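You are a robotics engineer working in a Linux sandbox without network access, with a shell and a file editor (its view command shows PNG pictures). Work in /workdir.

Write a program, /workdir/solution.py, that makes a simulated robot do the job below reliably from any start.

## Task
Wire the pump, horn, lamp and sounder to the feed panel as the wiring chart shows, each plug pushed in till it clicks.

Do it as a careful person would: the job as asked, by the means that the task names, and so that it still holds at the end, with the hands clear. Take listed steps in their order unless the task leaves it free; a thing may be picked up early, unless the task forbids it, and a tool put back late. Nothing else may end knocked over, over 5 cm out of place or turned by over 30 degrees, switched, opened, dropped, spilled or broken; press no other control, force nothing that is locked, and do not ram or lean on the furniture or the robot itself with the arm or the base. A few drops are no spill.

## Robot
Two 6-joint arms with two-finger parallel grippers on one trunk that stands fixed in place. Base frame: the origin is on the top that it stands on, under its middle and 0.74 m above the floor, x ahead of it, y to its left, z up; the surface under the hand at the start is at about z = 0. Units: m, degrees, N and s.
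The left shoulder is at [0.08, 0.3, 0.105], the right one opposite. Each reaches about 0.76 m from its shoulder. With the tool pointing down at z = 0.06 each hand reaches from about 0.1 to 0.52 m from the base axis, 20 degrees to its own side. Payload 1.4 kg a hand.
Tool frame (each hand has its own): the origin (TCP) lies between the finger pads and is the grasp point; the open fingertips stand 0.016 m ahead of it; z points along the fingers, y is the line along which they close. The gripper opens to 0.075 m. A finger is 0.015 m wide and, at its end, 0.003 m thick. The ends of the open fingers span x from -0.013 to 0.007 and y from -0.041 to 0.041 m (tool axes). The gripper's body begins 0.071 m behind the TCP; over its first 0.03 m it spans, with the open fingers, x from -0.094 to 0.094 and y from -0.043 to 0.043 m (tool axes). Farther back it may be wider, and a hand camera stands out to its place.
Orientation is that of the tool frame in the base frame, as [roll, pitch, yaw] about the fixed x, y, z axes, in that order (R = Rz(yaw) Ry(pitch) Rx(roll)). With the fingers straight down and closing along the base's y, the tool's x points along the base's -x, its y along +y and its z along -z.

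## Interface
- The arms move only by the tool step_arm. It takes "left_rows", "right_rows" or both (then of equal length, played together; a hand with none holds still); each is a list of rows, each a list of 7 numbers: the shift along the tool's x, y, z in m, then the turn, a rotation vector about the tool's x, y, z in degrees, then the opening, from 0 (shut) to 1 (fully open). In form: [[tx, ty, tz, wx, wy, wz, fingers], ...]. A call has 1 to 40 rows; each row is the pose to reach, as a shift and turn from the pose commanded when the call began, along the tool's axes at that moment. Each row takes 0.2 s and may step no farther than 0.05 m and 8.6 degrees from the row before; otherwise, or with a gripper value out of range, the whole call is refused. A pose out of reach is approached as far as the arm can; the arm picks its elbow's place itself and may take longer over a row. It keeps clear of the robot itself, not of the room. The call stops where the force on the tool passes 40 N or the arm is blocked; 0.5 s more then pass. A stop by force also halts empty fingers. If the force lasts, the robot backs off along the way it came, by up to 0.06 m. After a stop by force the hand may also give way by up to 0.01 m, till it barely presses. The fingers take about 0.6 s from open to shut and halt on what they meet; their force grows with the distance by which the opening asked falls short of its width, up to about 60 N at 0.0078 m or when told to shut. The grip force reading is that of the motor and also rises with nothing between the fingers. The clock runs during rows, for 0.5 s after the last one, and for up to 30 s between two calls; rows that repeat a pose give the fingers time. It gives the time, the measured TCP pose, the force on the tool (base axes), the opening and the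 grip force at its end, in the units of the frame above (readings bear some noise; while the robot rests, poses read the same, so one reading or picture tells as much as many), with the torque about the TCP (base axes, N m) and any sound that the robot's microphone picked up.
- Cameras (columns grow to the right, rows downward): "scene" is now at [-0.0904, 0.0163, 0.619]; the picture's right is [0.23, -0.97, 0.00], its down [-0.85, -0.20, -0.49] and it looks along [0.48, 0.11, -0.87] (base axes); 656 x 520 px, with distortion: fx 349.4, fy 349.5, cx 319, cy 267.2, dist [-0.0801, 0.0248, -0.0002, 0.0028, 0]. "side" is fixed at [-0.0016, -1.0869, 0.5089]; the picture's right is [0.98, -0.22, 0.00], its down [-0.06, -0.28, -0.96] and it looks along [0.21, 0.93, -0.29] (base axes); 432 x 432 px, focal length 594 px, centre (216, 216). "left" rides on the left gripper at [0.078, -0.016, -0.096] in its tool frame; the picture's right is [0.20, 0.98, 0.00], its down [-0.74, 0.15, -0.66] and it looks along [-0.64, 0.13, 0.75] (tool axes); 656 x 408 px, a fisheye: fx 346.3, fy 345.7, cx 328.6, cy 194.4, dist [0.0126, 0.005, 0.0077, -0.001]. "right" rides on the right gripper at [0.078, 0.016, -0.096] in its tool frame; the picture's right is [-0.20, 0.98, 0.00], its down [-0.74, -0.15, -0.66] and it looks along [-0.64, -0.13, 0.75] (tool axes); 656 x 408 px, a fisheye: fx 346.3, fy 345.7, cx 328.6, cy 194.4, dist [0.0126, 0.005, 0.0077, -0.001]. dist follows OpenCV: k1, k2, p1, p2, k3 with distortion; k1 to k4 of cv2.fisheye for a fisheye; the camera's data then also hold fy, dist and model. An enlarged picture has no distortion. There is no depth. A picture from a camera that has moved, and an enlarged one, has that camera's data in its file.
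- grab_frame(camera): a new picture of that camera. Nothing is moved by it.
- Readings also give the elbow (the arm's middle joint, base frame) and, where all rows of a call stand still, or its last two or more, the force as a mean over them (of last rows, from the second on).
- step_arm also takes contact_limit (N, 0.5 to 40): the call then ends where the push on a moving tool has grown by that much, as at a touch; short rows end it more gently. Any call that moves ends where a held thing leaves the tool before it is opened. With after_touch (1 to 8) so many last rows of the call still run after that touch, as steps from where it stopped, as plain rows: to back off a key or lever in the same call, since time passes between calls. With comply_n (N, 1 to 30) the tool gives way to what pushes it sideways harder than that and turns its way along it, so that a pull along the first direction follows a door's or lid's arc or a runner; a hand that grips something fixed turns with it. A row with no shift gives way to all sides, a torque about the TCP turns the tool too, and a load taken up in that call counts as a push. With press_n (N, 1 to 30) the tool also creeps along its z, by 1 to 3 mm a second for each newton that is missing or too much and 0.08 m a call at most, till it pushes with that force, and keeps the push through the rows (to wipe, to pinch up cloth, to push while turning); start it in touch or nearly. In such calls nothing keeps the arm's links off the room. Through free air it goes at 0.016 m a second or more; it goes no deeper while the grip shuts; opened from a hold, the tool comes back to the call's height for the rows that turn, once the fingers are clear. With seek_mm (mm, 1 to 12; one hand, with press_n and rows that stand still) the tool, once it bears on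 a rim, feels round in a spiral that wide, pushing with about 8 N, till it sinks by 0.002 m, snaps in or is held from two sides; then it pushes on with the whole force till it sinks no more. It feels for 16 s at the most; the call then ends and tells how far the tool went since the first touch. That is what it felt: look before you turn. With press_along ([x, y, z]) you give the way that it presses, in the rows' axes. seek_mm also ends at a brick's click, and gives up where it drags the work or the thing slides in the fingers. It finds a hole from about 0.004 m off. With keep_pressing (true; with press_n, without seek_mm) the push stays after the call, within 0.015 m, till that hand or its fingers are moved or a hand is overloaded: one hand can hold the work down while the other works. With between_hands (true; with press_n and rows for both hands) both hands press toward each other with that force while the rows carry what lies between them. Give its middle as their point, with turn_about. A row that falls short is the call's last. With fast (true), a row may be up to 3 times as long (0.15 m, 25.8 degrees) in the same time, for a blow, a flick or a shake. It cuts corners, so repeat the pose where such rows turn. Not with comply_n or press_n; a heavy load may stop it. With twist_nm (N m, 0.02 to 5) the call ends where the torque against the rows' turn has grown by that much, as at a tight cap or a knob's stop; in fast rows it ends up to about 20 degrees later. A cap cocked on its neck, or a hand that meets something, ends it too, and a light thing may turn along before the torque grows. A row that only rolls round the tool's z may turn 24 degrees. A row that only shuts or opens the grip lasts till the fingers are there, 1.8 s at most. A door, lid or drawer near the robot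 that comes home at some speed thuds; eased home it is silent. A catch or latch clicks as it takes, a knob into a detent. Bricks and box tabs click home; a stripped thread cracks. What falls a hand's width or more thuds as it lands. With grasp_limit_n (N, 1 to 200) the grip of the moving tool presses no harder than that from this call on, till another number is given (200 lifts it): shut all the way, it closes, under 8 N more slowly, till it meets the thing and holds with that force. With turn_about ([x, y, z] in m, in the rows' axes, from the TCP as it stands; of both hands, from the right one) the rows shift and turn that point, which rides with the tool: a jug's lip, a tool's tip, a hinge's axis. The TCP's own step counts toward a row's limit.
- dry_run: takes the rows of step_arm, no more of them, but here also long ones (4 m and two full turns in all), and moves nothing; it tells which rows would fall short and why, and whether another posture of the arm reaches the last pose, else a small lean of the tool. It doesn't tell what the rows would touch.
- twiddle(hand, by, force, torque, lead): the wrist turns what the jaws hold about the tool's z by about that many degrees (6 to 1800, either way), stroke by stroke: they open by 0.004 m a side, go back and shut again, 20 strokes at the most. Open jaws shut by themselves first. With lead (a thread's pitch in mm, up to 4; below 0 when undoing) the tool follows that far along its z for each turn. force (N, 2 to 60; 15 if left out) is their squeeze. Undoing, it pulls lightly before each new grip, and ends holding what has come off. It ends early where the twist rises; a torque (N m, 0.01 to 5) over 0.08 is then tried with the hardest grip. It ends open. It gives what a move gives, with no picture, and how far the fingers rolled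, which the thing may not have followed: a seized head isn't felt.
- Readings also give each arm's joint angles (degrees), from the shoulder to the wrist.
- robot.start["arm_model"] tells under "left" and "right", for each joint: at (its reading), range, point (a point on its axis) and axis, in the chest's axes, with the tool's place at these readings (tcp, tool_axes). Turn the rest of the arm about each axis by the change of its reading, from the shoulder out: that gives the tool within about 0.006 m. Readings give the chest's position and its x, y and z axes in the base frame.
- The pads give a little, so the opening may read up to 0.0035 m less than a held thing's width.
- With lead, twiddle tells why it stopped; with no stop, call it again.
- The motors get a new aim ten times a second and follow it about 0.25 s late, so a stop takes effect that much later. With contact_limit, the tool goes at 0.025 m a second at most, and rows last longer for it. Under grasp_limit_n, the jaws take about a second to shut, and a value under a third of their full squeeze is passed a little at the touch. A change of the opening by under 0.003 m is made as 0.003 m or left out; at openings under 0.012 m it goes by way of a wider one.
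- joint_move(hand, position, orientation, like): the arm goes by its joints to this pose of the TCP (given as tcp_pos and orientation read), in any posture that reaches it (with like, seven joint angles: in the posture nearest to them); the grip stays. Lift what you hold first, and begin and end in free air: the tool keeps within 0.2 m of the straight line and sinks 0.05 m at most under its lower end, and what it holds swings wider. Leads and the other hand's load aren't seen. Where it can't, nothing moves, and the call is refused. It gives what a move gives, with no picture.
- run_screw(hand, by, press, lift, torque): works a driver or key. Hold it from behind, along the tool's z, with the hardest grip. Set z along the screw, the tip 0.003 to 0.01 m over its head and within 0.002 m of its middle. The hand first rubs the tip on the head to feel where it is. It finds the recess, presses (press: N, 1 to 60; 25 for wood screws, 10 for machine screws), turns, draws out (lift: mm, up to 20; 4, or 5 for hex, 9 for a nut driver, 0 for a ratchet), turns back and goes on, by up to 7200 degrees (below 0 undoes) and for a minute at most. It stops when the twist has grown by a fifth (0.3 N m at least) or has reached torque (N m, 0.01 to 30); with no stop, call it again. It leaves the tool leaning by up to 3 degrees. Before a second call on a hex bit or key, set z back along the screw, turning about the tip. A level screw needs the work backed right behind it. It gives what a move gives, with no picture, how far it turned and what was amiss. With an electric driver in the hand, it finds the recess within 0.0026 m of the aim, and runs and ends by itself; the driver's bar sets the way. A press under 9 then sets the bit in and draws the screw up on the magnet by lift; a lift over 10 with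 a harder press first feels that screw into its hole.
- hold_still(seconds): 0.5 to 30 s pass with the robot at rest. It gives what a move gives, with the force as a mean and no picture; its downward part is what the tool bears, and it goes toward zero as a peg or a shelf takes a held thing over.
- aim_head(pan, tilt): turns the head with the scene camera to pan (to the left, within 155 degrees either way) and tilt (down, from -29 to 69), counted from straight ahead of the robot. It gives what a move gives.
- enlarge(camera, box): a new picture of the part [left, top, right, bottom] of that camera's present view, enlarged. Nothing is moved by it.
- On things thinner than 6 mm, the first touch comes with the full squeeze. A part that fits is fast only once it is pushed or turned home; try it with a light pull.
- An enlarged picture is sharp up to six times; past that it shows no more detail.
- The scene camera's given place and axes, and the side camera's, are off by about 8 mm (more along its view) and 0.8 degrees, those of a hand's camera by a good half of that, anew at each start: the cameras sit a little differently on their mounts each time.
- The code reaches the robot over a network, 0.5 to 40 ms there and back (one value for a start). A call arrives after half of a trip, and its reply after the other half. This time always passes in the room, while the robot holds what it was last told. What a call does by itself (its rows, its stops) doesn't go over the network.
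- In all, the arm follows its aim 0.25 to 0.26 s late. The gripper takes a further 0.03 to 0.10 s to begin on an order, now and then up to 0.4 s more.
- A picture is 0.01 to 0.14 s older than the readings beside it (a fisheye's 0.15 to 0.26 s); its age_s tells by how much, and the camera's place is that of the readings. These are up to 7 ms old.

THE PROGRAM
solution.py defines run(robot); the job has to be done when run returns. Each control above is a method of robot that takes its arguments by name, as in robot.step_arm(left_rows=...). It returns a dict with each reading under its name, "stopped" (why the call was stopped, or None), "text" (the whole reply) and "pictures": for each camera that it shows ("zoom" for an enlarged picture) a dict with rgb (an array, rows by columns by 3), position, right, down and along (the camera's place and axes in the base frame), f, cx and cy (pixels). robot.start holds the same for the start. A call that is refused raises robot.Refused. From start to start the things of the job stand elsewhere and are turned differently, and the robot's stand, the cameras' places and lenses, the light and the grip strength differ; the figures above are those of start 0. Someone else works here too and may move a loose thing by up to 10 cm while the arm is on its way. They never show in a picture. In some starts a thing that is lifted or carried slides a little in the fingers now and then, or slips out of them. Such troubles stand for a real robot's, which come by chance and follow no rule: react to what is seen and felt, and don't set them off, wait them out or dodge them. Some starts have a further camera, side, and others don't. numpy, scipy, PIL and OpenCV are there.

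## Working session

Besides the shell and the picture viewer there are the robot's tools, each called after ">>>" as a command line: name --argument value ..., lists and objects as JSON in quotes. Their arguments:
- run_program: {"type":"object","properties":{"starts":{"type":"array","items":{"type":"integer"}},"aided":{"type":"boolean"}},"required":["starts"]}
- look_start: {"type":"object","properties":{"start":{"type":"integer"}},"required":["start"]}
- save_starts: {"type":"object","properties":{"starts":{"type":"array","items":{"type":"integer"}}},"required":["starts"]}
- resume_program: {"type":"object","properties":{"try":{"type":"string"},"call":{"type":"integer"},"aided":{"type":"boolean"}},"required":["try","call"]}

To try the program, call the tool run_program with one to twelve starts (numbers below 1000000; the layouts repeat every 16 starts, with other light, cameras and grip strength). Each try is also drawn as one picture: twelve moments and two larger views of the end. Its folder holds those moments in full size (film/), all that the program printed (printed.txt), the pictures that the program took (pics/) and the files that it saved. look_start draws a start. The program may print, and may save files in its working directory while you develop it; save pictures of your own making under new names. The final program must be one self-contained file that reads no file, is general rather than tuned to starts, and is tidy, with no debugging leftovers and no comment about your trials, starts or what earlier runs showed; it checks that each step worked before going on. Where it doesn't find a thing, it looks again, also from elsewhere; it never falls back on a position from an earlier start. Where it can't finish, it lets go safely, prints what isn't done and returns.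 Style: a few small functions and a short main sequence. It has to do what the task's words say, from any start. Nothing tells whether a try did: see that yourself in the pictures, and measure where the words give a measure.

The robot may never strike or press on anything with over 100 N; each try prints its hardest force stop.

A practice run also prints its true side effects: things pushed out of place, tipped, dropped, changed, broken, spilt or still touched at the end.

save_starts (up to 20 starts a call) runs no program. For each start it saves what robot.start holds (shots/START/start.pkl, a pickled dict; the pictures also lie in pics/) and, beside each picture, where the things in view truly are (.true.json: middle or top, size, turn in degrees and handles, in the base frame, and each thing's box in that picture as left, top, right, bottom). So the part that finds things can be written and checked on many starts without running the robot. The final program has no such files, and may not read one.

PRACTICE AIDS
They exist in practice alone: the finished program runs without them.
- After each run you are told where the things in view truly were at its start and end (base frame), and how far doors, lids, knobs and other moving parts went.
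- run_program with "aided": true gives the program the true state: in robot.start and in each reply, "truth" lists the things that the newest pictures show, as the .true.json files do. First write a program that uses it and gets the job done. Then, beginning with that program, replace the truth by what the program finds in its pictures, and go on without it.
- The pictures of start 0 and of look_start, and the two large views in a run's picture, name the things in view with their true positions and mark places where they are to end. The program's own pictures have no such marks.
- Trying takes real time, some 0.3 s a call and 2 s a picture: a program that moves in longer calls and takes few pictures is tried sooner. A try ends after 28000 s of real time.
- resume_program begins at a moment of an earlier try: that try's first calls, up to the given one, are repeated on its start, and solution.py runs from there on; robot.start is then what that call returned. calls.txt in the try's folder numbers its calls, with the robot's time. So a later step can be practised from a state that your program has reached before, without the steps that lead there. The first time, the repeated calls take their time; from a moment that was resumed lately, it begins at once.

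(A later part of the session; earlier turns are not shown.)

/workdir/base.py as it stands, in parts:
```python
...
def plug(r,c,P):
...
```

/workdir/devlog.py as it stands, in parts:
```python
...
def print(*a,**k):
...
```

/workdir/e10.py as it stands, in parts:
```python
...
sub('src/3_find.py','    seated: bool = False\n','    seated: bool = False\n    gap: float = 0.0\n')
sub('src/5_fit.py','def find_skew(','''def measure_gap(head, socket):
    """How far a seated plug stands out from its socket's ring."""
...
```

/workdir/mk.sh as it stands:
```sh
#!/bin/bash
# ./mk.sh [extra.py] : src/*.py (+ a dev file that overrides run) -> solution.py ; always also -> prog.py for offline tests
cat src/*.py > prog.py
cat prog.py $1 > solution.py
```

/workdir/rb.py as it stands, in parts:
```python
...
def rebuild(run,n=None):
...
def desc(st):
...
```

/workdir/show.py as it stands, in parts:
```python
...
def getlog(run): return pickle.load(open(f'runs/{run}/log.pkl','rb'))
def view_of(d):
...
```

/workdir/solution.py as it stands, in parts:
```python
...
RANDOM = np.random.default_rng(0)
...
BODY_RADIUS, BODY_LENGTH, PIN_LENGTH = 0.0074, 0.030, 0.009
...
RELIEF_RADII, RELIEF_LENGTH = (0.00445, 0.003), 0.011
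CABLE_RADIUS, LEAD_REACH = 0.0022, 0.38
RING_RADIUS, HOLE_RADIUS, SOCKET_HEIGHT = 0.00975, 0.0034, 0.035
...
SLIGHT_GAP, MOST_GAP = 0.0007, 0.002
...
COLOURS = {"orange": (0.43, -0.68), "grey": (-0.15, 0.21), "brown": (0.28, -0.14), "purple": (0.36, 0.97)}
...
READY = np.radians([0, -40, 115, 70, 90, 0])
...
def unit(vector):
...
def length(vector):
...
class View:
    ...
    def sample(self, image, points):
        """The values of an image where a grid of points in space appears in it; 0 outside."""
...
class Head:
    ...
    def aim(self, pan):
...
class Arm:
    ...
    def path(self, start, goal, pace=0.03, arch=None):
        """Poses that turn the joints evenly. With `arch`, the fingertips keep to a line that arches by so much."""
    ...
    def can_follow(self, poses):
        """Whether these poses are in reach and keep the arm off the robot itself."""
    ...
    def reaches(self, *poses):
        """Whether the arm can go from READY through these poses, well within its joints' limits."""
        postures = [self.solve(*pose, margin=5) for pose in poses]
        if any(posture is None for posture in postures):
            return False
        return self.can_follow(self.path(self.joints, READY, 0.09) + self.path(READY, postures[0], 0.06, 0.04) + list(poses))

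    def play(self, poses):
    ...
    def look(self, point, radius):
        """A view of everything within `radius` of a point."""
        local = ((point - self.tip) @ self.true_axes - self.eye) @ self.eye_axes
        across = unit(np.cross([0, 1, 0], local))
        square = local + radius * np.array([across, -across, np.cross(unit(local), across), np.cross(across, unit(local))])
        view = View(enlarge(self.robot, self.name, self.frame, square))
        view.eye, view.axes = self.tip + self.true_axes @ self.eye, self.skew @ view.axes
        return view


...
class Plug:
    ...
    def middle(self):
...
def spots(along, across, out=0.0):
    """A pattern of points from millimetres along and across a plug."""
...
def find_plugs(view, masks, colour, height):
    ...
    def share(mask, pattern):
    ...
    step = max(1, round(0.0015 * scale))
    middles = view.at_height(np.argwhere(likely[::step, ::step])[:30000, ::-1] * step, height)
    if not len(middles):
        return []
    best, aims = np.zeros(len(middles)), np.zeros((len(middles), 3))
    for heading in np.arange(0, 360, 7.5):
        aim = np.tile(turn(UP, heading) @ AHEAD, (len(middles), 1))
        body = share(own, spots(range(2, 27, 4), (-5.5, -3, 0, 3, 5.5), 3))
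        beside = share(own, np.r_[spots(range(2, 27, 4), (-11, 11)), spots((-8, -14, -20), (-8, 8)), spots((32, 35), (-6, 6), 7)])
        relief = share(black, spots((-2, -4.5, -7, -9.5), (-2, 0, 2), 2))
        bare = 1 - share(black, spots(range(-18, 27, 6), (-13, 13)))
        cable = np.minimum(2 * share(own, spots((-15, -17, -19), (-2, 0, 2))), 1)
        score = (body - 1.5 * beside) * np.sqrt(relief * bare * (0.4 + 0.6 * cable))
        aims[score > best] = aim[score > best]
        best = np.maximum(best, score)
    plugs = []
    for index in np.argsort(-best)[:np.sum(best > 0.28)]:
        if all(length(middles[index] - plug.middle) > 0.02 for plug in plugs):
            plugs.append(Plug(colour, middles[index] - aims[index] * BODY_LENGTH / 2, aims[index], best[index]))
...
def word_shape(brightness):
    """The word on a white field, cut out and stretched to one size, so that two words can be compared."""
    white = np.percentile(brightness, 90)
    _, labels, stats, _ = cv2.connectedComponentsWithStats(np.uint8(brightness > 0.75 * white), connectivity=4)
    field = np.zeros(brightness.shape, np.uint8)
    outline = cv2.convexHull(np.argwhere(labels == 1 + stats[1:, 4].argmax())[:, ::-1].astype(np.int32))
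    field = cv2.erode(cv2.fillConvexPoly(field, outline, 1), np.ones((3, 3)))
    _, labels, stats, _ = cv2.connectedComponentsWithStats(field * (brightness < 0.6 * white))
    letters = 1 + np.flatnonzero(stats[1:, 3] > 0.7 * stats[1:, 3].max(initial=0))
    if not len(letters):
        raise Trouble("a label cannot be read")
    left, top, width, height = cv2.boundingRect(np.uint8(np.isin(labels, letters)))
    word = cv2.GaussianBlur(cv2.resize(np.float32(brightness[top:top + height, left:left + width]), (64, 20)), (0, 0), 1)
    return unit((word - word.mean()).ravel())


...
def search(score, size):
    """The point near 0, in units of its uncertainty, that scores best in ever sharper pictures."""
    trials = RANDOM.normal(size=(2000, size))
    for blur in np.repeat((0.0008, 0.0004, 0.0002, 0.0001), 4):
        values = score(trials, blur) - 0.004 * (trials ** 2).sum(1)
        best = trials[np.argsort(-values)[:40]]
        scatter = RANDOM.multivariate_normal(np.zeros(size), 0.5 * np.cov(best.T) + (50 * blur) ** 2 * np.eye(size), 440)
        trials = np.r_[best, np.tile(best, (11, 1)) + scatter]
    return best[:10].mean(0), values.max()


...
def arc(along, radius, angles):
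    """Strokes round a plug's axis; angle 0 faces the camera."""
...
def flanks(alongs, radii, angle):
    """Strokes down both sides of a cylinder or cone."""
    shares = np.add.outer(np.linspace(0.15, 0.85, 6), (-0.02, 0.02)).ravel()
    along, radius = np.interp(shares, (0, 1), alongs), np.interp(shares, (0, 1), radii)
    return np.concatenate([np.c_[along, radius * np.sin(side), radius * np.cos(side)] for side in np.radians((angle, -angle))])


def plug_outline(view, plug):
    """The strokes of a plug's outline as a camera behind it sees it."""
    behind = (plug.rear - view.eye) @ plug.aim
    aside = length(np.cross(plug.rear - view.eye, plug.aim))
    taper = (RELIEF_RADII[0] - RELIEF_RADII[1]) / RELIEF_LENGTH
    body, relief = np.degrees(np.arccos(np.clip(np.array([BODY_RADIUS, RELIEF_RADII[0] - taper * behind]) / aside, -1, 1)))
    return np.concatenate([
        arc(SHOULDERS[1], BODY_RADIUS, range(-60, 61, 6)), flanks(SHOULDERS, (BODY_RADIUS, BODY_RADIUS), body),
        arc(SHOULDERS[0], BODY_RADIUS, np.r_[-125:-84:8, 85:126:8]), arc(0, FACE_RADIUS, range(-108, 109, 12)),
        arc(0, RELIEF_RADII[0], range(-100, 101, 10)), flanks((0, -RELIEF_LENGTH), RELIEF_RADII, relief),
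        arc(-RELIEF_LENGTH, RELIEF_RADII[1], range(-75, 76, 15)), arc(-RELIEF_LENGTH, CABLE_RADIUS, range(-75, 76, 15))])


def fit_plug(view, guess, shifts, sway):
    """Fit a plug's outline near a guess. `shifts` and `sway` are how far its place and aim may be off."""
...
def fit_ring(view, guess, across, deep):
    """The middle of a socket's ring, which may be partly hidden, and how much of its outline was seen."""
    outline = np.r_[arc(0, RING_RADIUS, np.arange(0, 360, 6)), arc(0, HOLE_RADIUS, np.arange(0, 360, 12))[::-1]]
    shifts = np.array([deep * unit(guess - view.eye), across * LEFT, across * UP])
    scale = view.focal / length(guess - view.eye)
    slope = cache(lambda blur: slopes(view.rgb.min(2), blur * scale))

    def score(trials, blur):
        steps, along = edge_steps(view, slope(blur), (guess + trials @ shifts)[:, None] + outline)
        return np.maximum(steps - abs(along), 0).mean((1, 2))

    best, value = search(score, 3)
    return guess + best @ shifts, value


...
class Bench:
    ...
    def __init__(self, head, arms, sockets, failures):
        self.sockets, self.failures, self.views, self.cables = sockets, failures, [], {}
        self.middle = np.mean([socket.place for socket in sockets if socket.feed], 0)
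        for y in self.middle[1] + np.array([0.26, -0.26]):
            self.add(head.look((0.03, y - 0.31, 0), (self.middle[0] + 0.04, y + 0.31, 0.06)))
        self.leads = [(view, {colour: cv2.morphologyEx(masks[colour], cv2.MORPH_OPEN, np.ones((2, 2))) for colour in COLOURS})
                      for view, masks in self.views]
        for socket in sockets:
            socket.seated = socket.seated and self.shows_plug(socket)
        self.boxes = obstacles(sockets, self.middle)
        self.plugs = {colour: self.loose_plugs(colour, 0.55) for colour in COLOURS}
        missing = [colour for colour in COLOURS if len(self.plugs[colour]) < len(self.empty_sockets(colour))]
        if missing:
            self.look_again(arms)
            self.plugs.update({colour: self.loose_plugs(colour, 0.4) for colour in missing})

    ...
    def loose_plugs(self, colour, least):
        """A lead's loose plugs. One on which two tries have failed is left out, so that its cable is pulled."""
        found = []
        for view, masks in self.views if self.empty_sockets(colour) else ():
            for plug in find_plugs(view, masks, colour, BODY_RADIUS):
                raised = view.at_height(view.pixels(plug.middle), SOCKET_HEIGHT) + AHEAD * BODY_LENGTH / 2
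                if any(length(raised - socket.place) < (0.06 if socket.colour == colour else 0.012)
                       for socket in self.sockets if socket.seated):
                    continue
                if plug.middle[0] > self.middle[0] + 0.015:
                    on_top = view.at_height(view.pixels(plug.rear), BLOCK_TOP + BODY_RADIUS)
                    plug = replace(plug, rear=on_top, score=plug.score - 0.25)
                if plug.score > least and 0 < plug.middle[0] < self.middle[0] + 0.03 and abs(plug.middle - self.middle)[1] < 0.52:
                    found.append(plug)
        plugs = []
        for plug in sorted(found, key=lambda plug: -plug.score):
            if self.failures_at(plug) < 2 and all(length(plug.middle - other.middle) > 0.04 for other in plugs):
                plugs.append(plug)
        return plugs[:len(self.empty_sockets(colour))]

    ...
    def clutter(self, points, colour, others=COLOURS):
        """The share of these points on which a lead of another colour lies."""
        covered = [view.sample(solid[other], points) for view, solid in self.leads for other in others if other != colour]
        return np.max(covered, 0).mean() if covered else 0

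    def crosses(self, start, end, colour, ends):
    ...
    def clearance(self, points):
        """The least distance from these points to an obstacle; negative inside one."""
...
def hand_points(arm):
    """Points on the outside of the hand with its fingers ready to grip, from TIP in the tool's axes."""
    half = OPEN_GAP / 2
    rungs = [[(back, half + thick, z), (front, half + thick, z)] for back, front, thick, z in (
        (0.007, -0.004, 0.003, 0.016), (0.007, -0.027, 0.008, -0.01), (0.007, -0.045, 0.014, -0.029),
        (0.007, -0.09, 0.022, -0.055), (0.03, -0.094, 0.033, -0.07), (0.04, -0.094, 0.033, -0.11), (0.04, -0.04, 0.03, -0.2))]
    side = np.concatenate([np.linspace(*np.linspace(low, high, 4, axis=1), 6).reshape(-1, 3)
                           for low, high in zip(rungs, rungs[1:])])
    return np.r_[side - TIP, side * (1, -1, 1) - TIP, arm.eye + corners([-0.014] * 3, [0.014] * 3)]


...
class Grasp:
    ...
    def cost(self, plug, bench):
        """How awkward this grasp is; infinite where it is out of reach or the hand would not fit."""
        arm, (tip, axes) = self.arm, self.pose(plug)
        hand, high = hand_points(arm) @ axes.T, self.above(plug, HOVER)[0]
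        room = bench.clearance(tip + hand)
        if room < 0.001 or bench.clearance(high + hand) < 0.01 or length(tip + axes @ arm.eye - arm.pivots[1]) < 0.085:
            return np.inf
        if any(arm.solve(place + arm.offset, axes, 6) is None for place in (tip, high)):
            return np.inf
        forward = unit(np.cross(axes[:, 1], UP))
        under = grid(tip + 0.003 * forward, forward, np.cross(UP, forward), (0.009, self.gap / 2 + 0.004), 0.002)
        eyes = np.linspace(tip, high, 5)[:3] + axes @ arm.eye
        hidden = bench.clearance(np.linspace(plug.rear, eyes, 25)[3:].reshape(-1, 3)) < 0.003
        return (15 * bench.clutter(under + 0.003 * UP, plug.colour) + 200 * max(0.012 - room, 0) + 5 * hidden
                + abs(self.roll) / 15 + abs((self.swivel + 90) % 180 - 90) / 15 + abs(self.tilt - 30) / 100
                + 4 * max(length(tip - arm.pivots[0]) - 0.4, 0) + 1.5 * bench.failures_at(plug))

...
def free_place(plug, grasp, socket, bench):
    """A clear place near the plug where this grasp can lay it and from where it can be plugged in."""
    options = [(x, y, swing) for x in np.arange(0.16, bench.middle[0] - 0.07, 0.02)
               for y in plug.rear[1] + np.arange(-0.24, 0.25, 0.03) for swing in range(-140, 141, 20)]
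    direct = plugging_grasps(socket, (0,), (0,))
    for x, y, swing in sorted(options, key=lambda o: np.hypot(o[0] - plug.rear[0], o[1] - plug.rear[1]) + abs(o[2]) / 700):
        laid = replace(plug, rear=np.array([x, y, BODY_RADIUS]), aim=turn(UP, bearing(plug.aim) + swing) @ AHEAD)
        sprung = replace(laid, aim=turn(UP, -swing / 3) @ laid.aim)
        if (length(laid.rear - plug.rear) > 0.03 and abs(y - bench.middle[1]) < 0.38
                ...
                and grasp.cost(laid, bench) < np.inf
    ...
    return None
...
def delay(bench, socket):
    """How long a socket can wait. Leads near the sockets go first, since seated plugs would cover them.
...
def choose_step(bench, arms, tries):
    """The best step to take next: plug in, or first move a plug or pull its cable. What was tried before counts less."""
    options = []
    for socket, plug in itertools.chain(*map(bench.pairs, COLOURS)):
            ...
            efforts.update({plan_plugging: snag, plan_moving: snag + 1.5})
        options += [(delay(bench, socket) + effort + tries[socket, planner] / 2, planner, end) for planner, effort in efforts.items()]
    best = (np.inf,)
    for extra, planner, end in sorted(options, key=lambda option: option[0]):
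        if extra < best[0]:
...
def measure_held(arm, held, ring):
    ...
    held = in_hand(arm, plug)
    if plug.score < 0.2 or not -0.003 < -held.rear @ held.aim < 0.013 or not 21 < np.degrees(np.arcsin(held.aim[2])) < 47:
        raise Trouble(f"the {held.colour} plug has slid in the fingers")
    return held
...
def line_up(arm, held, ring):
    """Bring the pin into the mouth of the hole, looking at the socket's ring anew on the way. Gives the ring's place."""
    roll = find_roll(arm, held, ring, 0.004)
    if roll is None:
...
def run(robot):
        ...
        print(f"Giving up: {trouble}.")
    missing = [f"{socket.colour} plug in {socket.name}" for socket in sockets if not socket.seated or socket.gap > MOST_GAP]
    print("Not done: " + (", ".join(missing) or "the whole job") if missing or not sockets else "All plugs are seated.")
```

```bash
cd /workdir && cp solution.py /tmp/before.py && cat > /tmp/e.py <<'EOF'
import glob
def sub(a,b):
    n=0
    for f in glob.glob('src/*.py'):
        s=open(f).read()
        if a in s:
            n+=s.count(a); open(f,'w').write(s.replace(a,b))
    assert n==1,(a,n)
sub('''        return self.can_follow(self.path(self.joints, READY, 0.09) + self.path(READY, postures[0], 0.06, 0.04) + list(poses))
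''','''        way = self.path(self.joints, READY, 0.09) + self.path(READY, postures[0], 0.06, 0.04)
        return self.can_follow(way + list(poses))
''')
sub('''        across = unit(np.cross([0, 1, 0], local))
        square = local + radius * np.array([across, -across, np.cross(unit(local), across), np.cross(across, unit(local))])
''','''        across = unit(np.cross([0, 1, 0], local))
        down = np.cross(unit(local), across)
        square = local + radius * np.array([across, -across, down, -down])
''')
sub('''        beside = share(own, np.r_[spots(range(2, 27, 4), (-11, 11)), spots((-8, -14, -20), (-8, 8)), spots((32, 35), (-6, 6), 7)])
''','''        beside = share(own, np.r_[spots(range(2, 27, 4), (-11, 11)), spots((-8, -14, -20), (-8, 8)),
                                  spots((32, 35), (-6, 6), 7)])
''')
sub('''    word = cv2.GaussianBlur(cv2.resize(np.float32(brightness[top:top + height, left:left + width]), (64, 20)), (0, 0), 1)
''','''    cut_out = np.float32(brightness[top:top + height, left:left + width])
    word = cv2.GaussianBlur(cv2.resize(cut_out, (64, 20)), (0, 0), 1)
''')
sub('''        scatter = RANDOM.multivariate_normal(np.zeros(size), 0.5 * np.cov(best.T) + (50 * blur) ** 2 * np.eye(size), 440)
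        trials = np.r_[best, np.tile(best, (11, 1)) + scatter]
''','''        spread = 0.5 * np.cov(best.T) + (50 * blur) ** 2 * np.eye(size)
        trials = np.r_[best, np.tile(best, (11, 1)) + RANDOM.multivariate_normal(np.zeros(size), spread, 440)]
''')
sub('''    return np.concatenate([np.c_[along, radius * np.sin(side), radius * np.cos(side)] for side in np.radians((angle, -angle))])
''','''    sides = np.radians((angle, -angle))
    return np.concatenate([np.c_[along, radius * np.sin(side), radius * np.cos(side)] for side in sides])
''')
sub('''    body, relief = np.degrees(np.arccos(np.clip(np.array([BODY_RADIUS, RELIEF_RADII[0] - taper * behind]) / aside, -1, 1)))
''','''    radii = np.array([BODY_RADIUS, RELIEF_RADII[0] - taper * behind])
    body, relief = np.degrees(np.arccos(np.clip(radii / aside, -1, 1)))
''')
sub('''    outline = np.r_[arc(0, RING_RADIUS, np.arange(0, 360, 6)), arc(0, HOLE_RADIUS, np.arange(0, 360, 12))[::-1]]
''','''    outline = np.r_[arc(0, RING_RADIUS, np.arange(0, 360, 6)), arc(0, HOLE_RADIUS, np.arange(0, 360, 12))[::-1]]
''')
sub('''        self.leads = [(view, {colour: cv2.morphologyEx(masks[colour], cv2.MORPH_OPEN, np.ones((2, 2))) for colour in COLOURS})
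                      for view, masks in self.views]
''','''        self.leads = [(view, {colour: cv2.morphologyEx(masks[colour], cv2.MORPH_OPEN, np.ones((2, 2)))
                              for colour in COLOURS}) for view, masks in self.views]
''')
sub('''                if plug.score > least and 0 < plug.middle[0] < self.middle[0] + 0.03 and abs(plug.middle - self.middle)[1] < 0.52:
''','''                on_bench = 0 < plug.middle[0] < self.middle[0] + 0.03 and abs(plug.middle - self.middle)[1] < 0.52
                if on_bench and plug.score > least:
''')
sub('''        covered = [view.sample(solid[other], points) for view, solid in self.leads for other in others if other != colour]
''','''        covered = [view.sample(solid[other], points)
                   for view, solid in self.leads for other in others if other != colour]
''')
sub('''        (0.007, -0.09, 0.022, -0.055), (0.03, -0.094, 0.033, -0.07), (0.04, -0.094, 0.033, -0.11), (0.04, -0.04, 0.03, -0.2))]
''','''        (0.007, -0.09, 0.022, -0.055), (0.03, -0.094, 0.033, -0.07), (0.04, -0.094, 0.033, -0.11),
        (0.04, -0.04, 0.03, -0.2))]
''')
sub('''        if room < 0.001 or bench.clearance(high + hand) < 0.01 or length(tip + axes @ arm.eye - arm.pivots[1]) < 0.085:
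''','''        if room < 0.001 or bench.clearance(high + hand) < 0.01 or length(tip + axes @ arm.eye - arm.pivots[1]) < 0.085:
''')
sub('''    for x, y, swing in sorted(options, key=lambda o: np.hypot(o[0] - plug.rear[0], o[1] - plug.rear[1]) + abs(o[2]) / 700):
''','''    options.sort(key=lambda option: length(option[:2] - plug.rear[:2]) + abs(option[2]) / 700)
    for x, y, swing in options:
''')
sub('''    """The best step to take next: plug in, or first move a plug or pull its cable. What was tried before counts less."""
''','''    """The best next step: plug in, or first move a plug or pull its cable. What was tried before counts less."""
''')
sub('''        options += [(delay(bench, socket) + effort + tries[socket, planner] / 2, planner, end) for planner, effort in efforts.items()]
''','''        options += [(delay(bench, socket) + effort + tries[socket, planner] / 2, planner, end)
                    for planner, effort in efforts.items()]
''')
sub('''    if plug.score < 0.2 or not -0.003 < -held.rear @ held.aim < 0.013 or not 21 < np.degrees(np.arcsin(held.aim[2])) < 47:
''','''    along, tilt = -held.rear @ held.aim, np.degrees(np.arcsin(held.aim[2]))
    if plug.score < 0.2 or not -0.003 < along < 0.013 or not 21 < tilt < 47:
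''')
sub('''    """Bring the pin into the mouth of the hole, looking at the socket's ring anew on the way. Gives the ring's place."""
''','''    """Bring the pin into the mouth of the hole, looking at the ring anew on the way. Gives the ring's place."""
''')
sub('''    missing = [f"{socket.colour} plug in {socket.name}" for socket in sockets if not socket.seated or socket.gap > MOST_GAP]
    print("Not done: " + (", ".join(missing) or "the whole job") if missing or not sockets else "All plugs are seated.")
''','''    missing = [f"the {socket.colour} plug in {socket.name}" for socket in sockets
               if not socket.seated or socket.gap > MOST_GAP]
    if sockets and not missing:
        print("All plugs are seated.")
    else:
        print("Not done:", ", ".join(missing) or "the whole job")
''')
EOF
python3 /tmp/e.py && ./mk.sh; awk 'length>120 {print FILENAME": "FNR": "length": "$0}' solution.py; diff /tmp/before.py solution.py | head -150
```

```text
solution.py: 601: 121:         arc(-RELIEF_LENGTH, RELIEF_RADII[1], range(-75, 76, 15)), arc(-RELIEF_LENGTH, CABLE_RADIUS, range(-75, 76, 15))])
258c258,259
<         return self.can_follow(self.path(self.joints, READY, 0.09) + self.path(READY, postures[0], 0.06, 0.04) + list(poses))
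---
>         way = self.path(self.joints, READY, 0.09) + self.path(READY, postures[0], 0.06, 0.04)
>         return self.can_follow(way + list(poses))
313c314,315
<         square = local + radius * np.array([across, -across, np.cross(unit(local), across), np.cross(across, unit(local))])
---
>         down = np.cross(unit(local), across)
>         square = local + radius * np.array([across, -across, down, -down])
428c430,431
<         beside = share(own, np.r_[spots(range(2, 27, 4), (-11, 11)), spots((-8, -14, -20), (-8, 8)), spots((32, 35), (-6, 6), 7)])
---
>         beside = share(own, np.r_[spots(range(2, 27, 4), (-11, 11)), spots((-8, -14, -20), (-8, 8)),
>                                   spots((32, 35), (-6, 6), 7)])
474c477,478
<     word = cv2.GaussianBlur(cv2.resize(np.float32(brightness[top:top + height, left:left + width]), (64, 20)), (0, 0), 1)
---
>     cut_out = np.float32(brightness[top:top + height, left:left + width])
>     word = cv2.GaussianBlur(cv2.resize(cut_out, (64, 20)), (0, 0), 1)
549,550c553,554
<         scatter = RANDOM.multivariate_normal(np.zeros(size), 0.5 * np.cov(best.T) + (50 * blur) ** 2 * np.eye(size), 440)
<         trials = np.r_[best, np.tile(best, (11, 1)) + scatter]
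---
>         spread = 0.5 * np.cov(best.T) + (50 * blur) ** 2 * np.eye(size)
>         trials = np.r_[best, np.tile(best, (11, 1)) + RANDOM.multivariate_normal(np.zeros(size), spread, 440)]
582c586,587
<     return np.concatenate([np.c_[along, radius * np.sin(side), radius * np.cos(side)] for side in np.radians((angle, -angle))])
---
>     sides = np.radians((angle, -angle))
>     return np.concatenate([np.c_[along, radius * np.sin(side), radius * np.cos(side)] for side in sides])
590c595,596
<     body, relief = np.degrees(np.arccos(np.clip(np.array([BODY_RADIUS, RELIEF_RADII[0] - taper * behind]) / aside, -1, 1)))
---
>     radii = np.array([BODY_RADIUS, RELIEF_RADII[0] - taper * behind])
>     body, relief = np.degrees(np.arccos(np.clip(radii / aside, -1, 1)))
710,711c716,717
<         self.leads = [(view, {colour: cv2.morphologyEx(masks[colour], cv2.MORPH_OPEN, np.ones((2, 2))) for colour in COLOURS})
<                       for view, masks in self.views]
---
>         self.leads = [(view, {colour: cv2.morphologyEx(masks[colour], cv2.MORPH_OPEN, np.ones((2, 2)))
>                               for colour in COLOURS}) for view, masks in self.views]
763c769,770
<                 if plug.score > least and 0 < plug.middle[0] < self.middle[0] + 0.03 and abs(plug.middle - self.middle)[1] < 0.52:
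---
>                 on_bench = 0 < plug.middle[0] < self.middle[0] + 0.03 and abs(plug.middle - self.middle)[1] < 0.52
>                 if on_bench and plug.score > least:
780c787,788
<         covered = [view.sample(solid[other], points) for view, solid in self.leads for other in others if other != colour]
---
>         covered = [view.sample(solid[other], points)
>                    for view, solid in self.leads for other in others if other != colour]
859c867,868
<         (0.007, -0.09, 0.022, -0.055), (0.03, -0.094, 0.033, -0.07), (0.04, -0.094, 0.033, -0.11), (0.04, -0.04, 0.03, -0.2))]
---
>         (0.007, -0.09, 0.022, -0.055), (0.03, -0.094, 0.033, -0.07), (0.04, -0.094, 0.033, -0.11),
>         (0.04, -0.04, 0.03, -0.2))]
967c976,977
<     for x, y, swing in sorted(options, key=lambda o: np.hypot(o[0] - plug.rear[0], o[1] - plug.rear[1]) + abs(o[2]) / 700):
---
>     options.sort(key=lambda option: length(option[:2] - plug.rear[:2]) + abs(option[2]) / 700)
>     for x, y, swing in options:
1034c1044
<     """The best step to take next: plug in, or first move a plug or pull its cable. What was tried before counts less."""
---
>     """The best next step: plug in, or first move a plug or pull its cable. What was tried before counts less."""
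1041c1051,1052
<         options += [(delay(bench, socket) + effort + tries[socket, planner] / 2, planner, end) for planner, effort in efforts.items()]
---
>         options += [(delay(bench, socket) + effort + tries[socket, planner] / 2, planner, end)
>                     for planner, effort in efforts.items()]
1186c1197,1198
<     if plug.score < 0.2 or not -0.003 < -held.rear @ held.aim < 0.013 or not 21 < np.degrees(np.arcsin(held.aim[2])) < 47:
---
>     along, tilt = -held.rear @ held.aim, np.degrees(np.arcsin(held.aim[2]))
>     if plug.score < 0.2 or not -0.003 < along < 0.013 or not 21 < tilt < 47:
1217c1229
<     """Bring the pin into the mouth of the hole, looking at the socket's ring anew on the way. Gives the ring's place."""
---
>     """Bring the pin into the mouth of the hole, looking at the ring anew on the way. Gives the ring's place."""
1352,1353c1364,1369
<     missing = [f"{socket.colour} plug in {socket.name}" for socket in sockets if not socket.seated or socket.gap > MOST_GAP]
<     print("Not done: " + (", ".join(missing) or "the whole job") if missing or not sockets else "All plugs are seated.")
---
>     missing = [f"the {socket.colour} plug in {socket.name}" for socket in sockets
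>                if not socket.seated or socket.gap > MOST_GAP]
>     if sockets and not missing:
>         print("All plugs are seated.")
>     else:
>         print("Not done:", ", ".join(missing) or "the whole job")
```

```bash
cd /workdir && python3 - <<'EOF'
f='src/5_fit.py'
s=open(f).read()
a='''        arc(-RELIEF_LENGTH, RELIEF_RADII[1], range(-75, 76, 15)), arc(-RELIEF_LENGTH, CABLE_RADIUS, range(-75, 76, 15))])
'''
b='''        *(arc(-RELIEF_LENGTH, radius, range(-75, 76, 15)) for radius in (RELIEF_RADII[1], CABLE_RADIUS))])
'''
assert a in s
open(f,'w').write(s.replace(a,b))
EOF
./mk.sh; awk 'length>120' solution.py; cat rb.py; echo ------; cat t21.py; echo -----; cat do.sh
```

```text
# rebuild a logged Bench offline
from show import *
from sim0 import FakeRobot
def fake_follow(self,poses):
    for tip,axes,*_ in poses:
        c=tip+axes@self.eye; y=self.pivots[0,1]
        if length(c-(.075,y,.09))<.084 or (c[0]<.125 and abs(c[1]-y)<.11 and c[2]<.06): return False
    return True
Arm.can_follow=fake_follow
def rebuild(run,n=None):
    B=[e for e in getlog(run) if e[0]=='bench']; e=B[-1] if n is None else min(B,key=lambda e:abs(e[1]-n))
    r=FakeRobot(int(run.split('start')[1])%16); arms=[Arm(r,k) for k in ('left','right')]
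    for a,(eye,off) in zip(arms,e[4]): a.eye,a.offset=eye,off
    S=[Socket(**dict(d,tilts={a:d['tilts'][a.name] for a in arms if a.name in d['tilts']})) for d in e[3]]
    views=[view_of(d) for d in e[2]]
    class H:
        k=0
        def look(s,*a): s.k+=1; return views[s.k-1]
    def again(self,arms):
        for v in views[2:]: self.add(v)
    Bench.look_again=again
    tries=Counter({([s for s in S if s.name==k[0]][0],getattr(prog,k[1])):v for k,v in e[5].items()})
    F=[f for f in getlog(run) if f[0]=='failures' and f[1]==e[1]]
    return Bench(H(),arms,S,[Plug(**d) for d in F[0][2]] if F else []),arms,tries
def pl(p): return '%s(%d,%d,%d|%.2f)'%(p.colour[0],*(p.middle[:2]*1e3),bearing(p.aim),p.score)
def desc(st):
    if not st: return 'none'
    g,p,q=st[1:]; return '%s %s %s %s -> %s'%(st[0].__name__,g.arm.name,(g.along,g.swivel,g.tilt,g.roll),pl(p),q.name if isinstance(q,Socket) else pl(q))
if __name__=='__main__':
    ims=[]
    for a in sys.argv[1:]:
        run,_,n=a.partition('@'); b,arms,tries=rebuild(run,int(n) if n else None); t=time.time()
        print(a,len(b.views),[pl(p) for P in b.plugs.values() for p in P],end=' ')
        try: print(desc(prog.choose_step(b,arms,tries)),'%.0fs'%(time.time()-t))
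        except Trouble as e: print(e)
        ims+=[v.rgb for v,m in b.views[:2]]
    sheet(ims,'pics/a.png',4,0.7)
------
# depth history of seated plugs
from show import *
for run in sys.argv[1:]:
    L=getlog(run); print('==',run); last={}
    face=None
    for e in L:
        if e[0]=='step' and e[3].get('truth'):
            T=e[3]['truth']
            for t in T:
                if 'rack' in t['name'] and face is None: face=t['centre'][0]
            for t in T:
                if t['name'].endswith('plug') and face and abs(t['centre'][2]-.034)<.004 and t['centre'][0]>face-.008:
                    k=(t['name'][:-5],round(t['centre'][1]/.024)); d=round((t['centre'][0]-face)*1e3,1)
                    if k not in last or abs(last[k][-1][1]-d)>=.8: last.setdefault(k,[]).append((e[1],d))
    for k,v in last.items():
        if v[-1][1]<-1.2: print(k,v)
    print([ (e[2],e[4][0]) for e in L if e[0]=='push'])
-----
#!/bin/bash
for r in "$@"; do echo "== $r"; grep -E "^(DO|>>|  PUSH|  NOT)|pop|stopp|thud" runs/$r/dev.txt | sed -E 's/the device of row /D/; s/0\.0055, //; s/\.[0-9]? +/ /g; s/ +/ /g; s/ 7\.?4?\]/]/g; s/Starting afresh: //' | awk '{ if ($1=="PUSH") printf " P%s%s", $3, ($4=="True"?"":"!"); else printf "\n%s", $0 } END {print ""}' | cut -c1-150; done
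```

```bash
cd /workdir && cat > /tmp/cmp.py <<'EOF'
import sys; sys.path.insert(0,'/workdir')
from rb import *
import importlib.util
spec=importlib.util.spec_from_file_location('old','/tmp/before.py'); old=importlib.util.module_from_spec(spec); sys.modules['old']=old; spec.loader.exec_module(old)
L=getlog('029_start39')
e=[e for e in L if e[0]=='plug'][3]
v=view_of(e[2]); g=Plug(**e[3])
print('outline same',np.allclose(old.plug_outline(v,g),prog.plug_outline(v,g)))
old.RANDOM=np.random.default_rng(1); prog.RANDOM=np.random.default_rng(1)
a,b=old.fit_plug(v,g,e[4],e[5]),prog.fit_plug(v,g,e[4],e[5]); print(a.rear,b.rear,a.score,b.score)
n=[int(l.split()[1]) for l in open('runs/029_start39/dev.txt') if l.startswith('DO') and 'move_plug' in l]
print(n)
for k in n[:2]:
    b,arms,tries=rebuild('029_start39',k); print(k,desc(prog.choose_step(b,arms,tries)))
EOF
python3 /tmp/cmp.py; grep move_plug runs/029_start39/dev.txt | head -3; grep -c -E "truth|devlog|pickle|open\(" solution.py; rm -rf src_v6; cp -r src src_v6
```

```text
outline same True
[0.3421 0.2605 0.    ] [0.3421 0.2605 0.    ] 0.5478986307648317 0.5478986307648317
[513, 755, 772, 807, 824]
513 move_plug right (0.004, 0, 25, 0) b(271,173,90|0.98) -> b(292,136,29|0.98)
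755 move_plug right (0.011, 0, 10, -12) g(313,42,135|0.79) -> g(269,-17,135|0.79)
DO 513 move_plug brown right (0.004, 0, 25, 0) [271.6 173.6   7.4] 90 -> [293.  136.1   7.4] 30 9s dry-1 T1533
DO 755 move_plug grey right (0.011, 0, 10, -12) [313.7  42.6   7.4] 135 -> [269.4 -17.4   7.4] 135 12s dry-21 T2418
DO 772 move_plug grey right (0.018, 0, 10, -22) [312.2  41.3   7.4] 142 -> [271.9 -15.2   7.4] 123 10s dry-21 T2479
0
```

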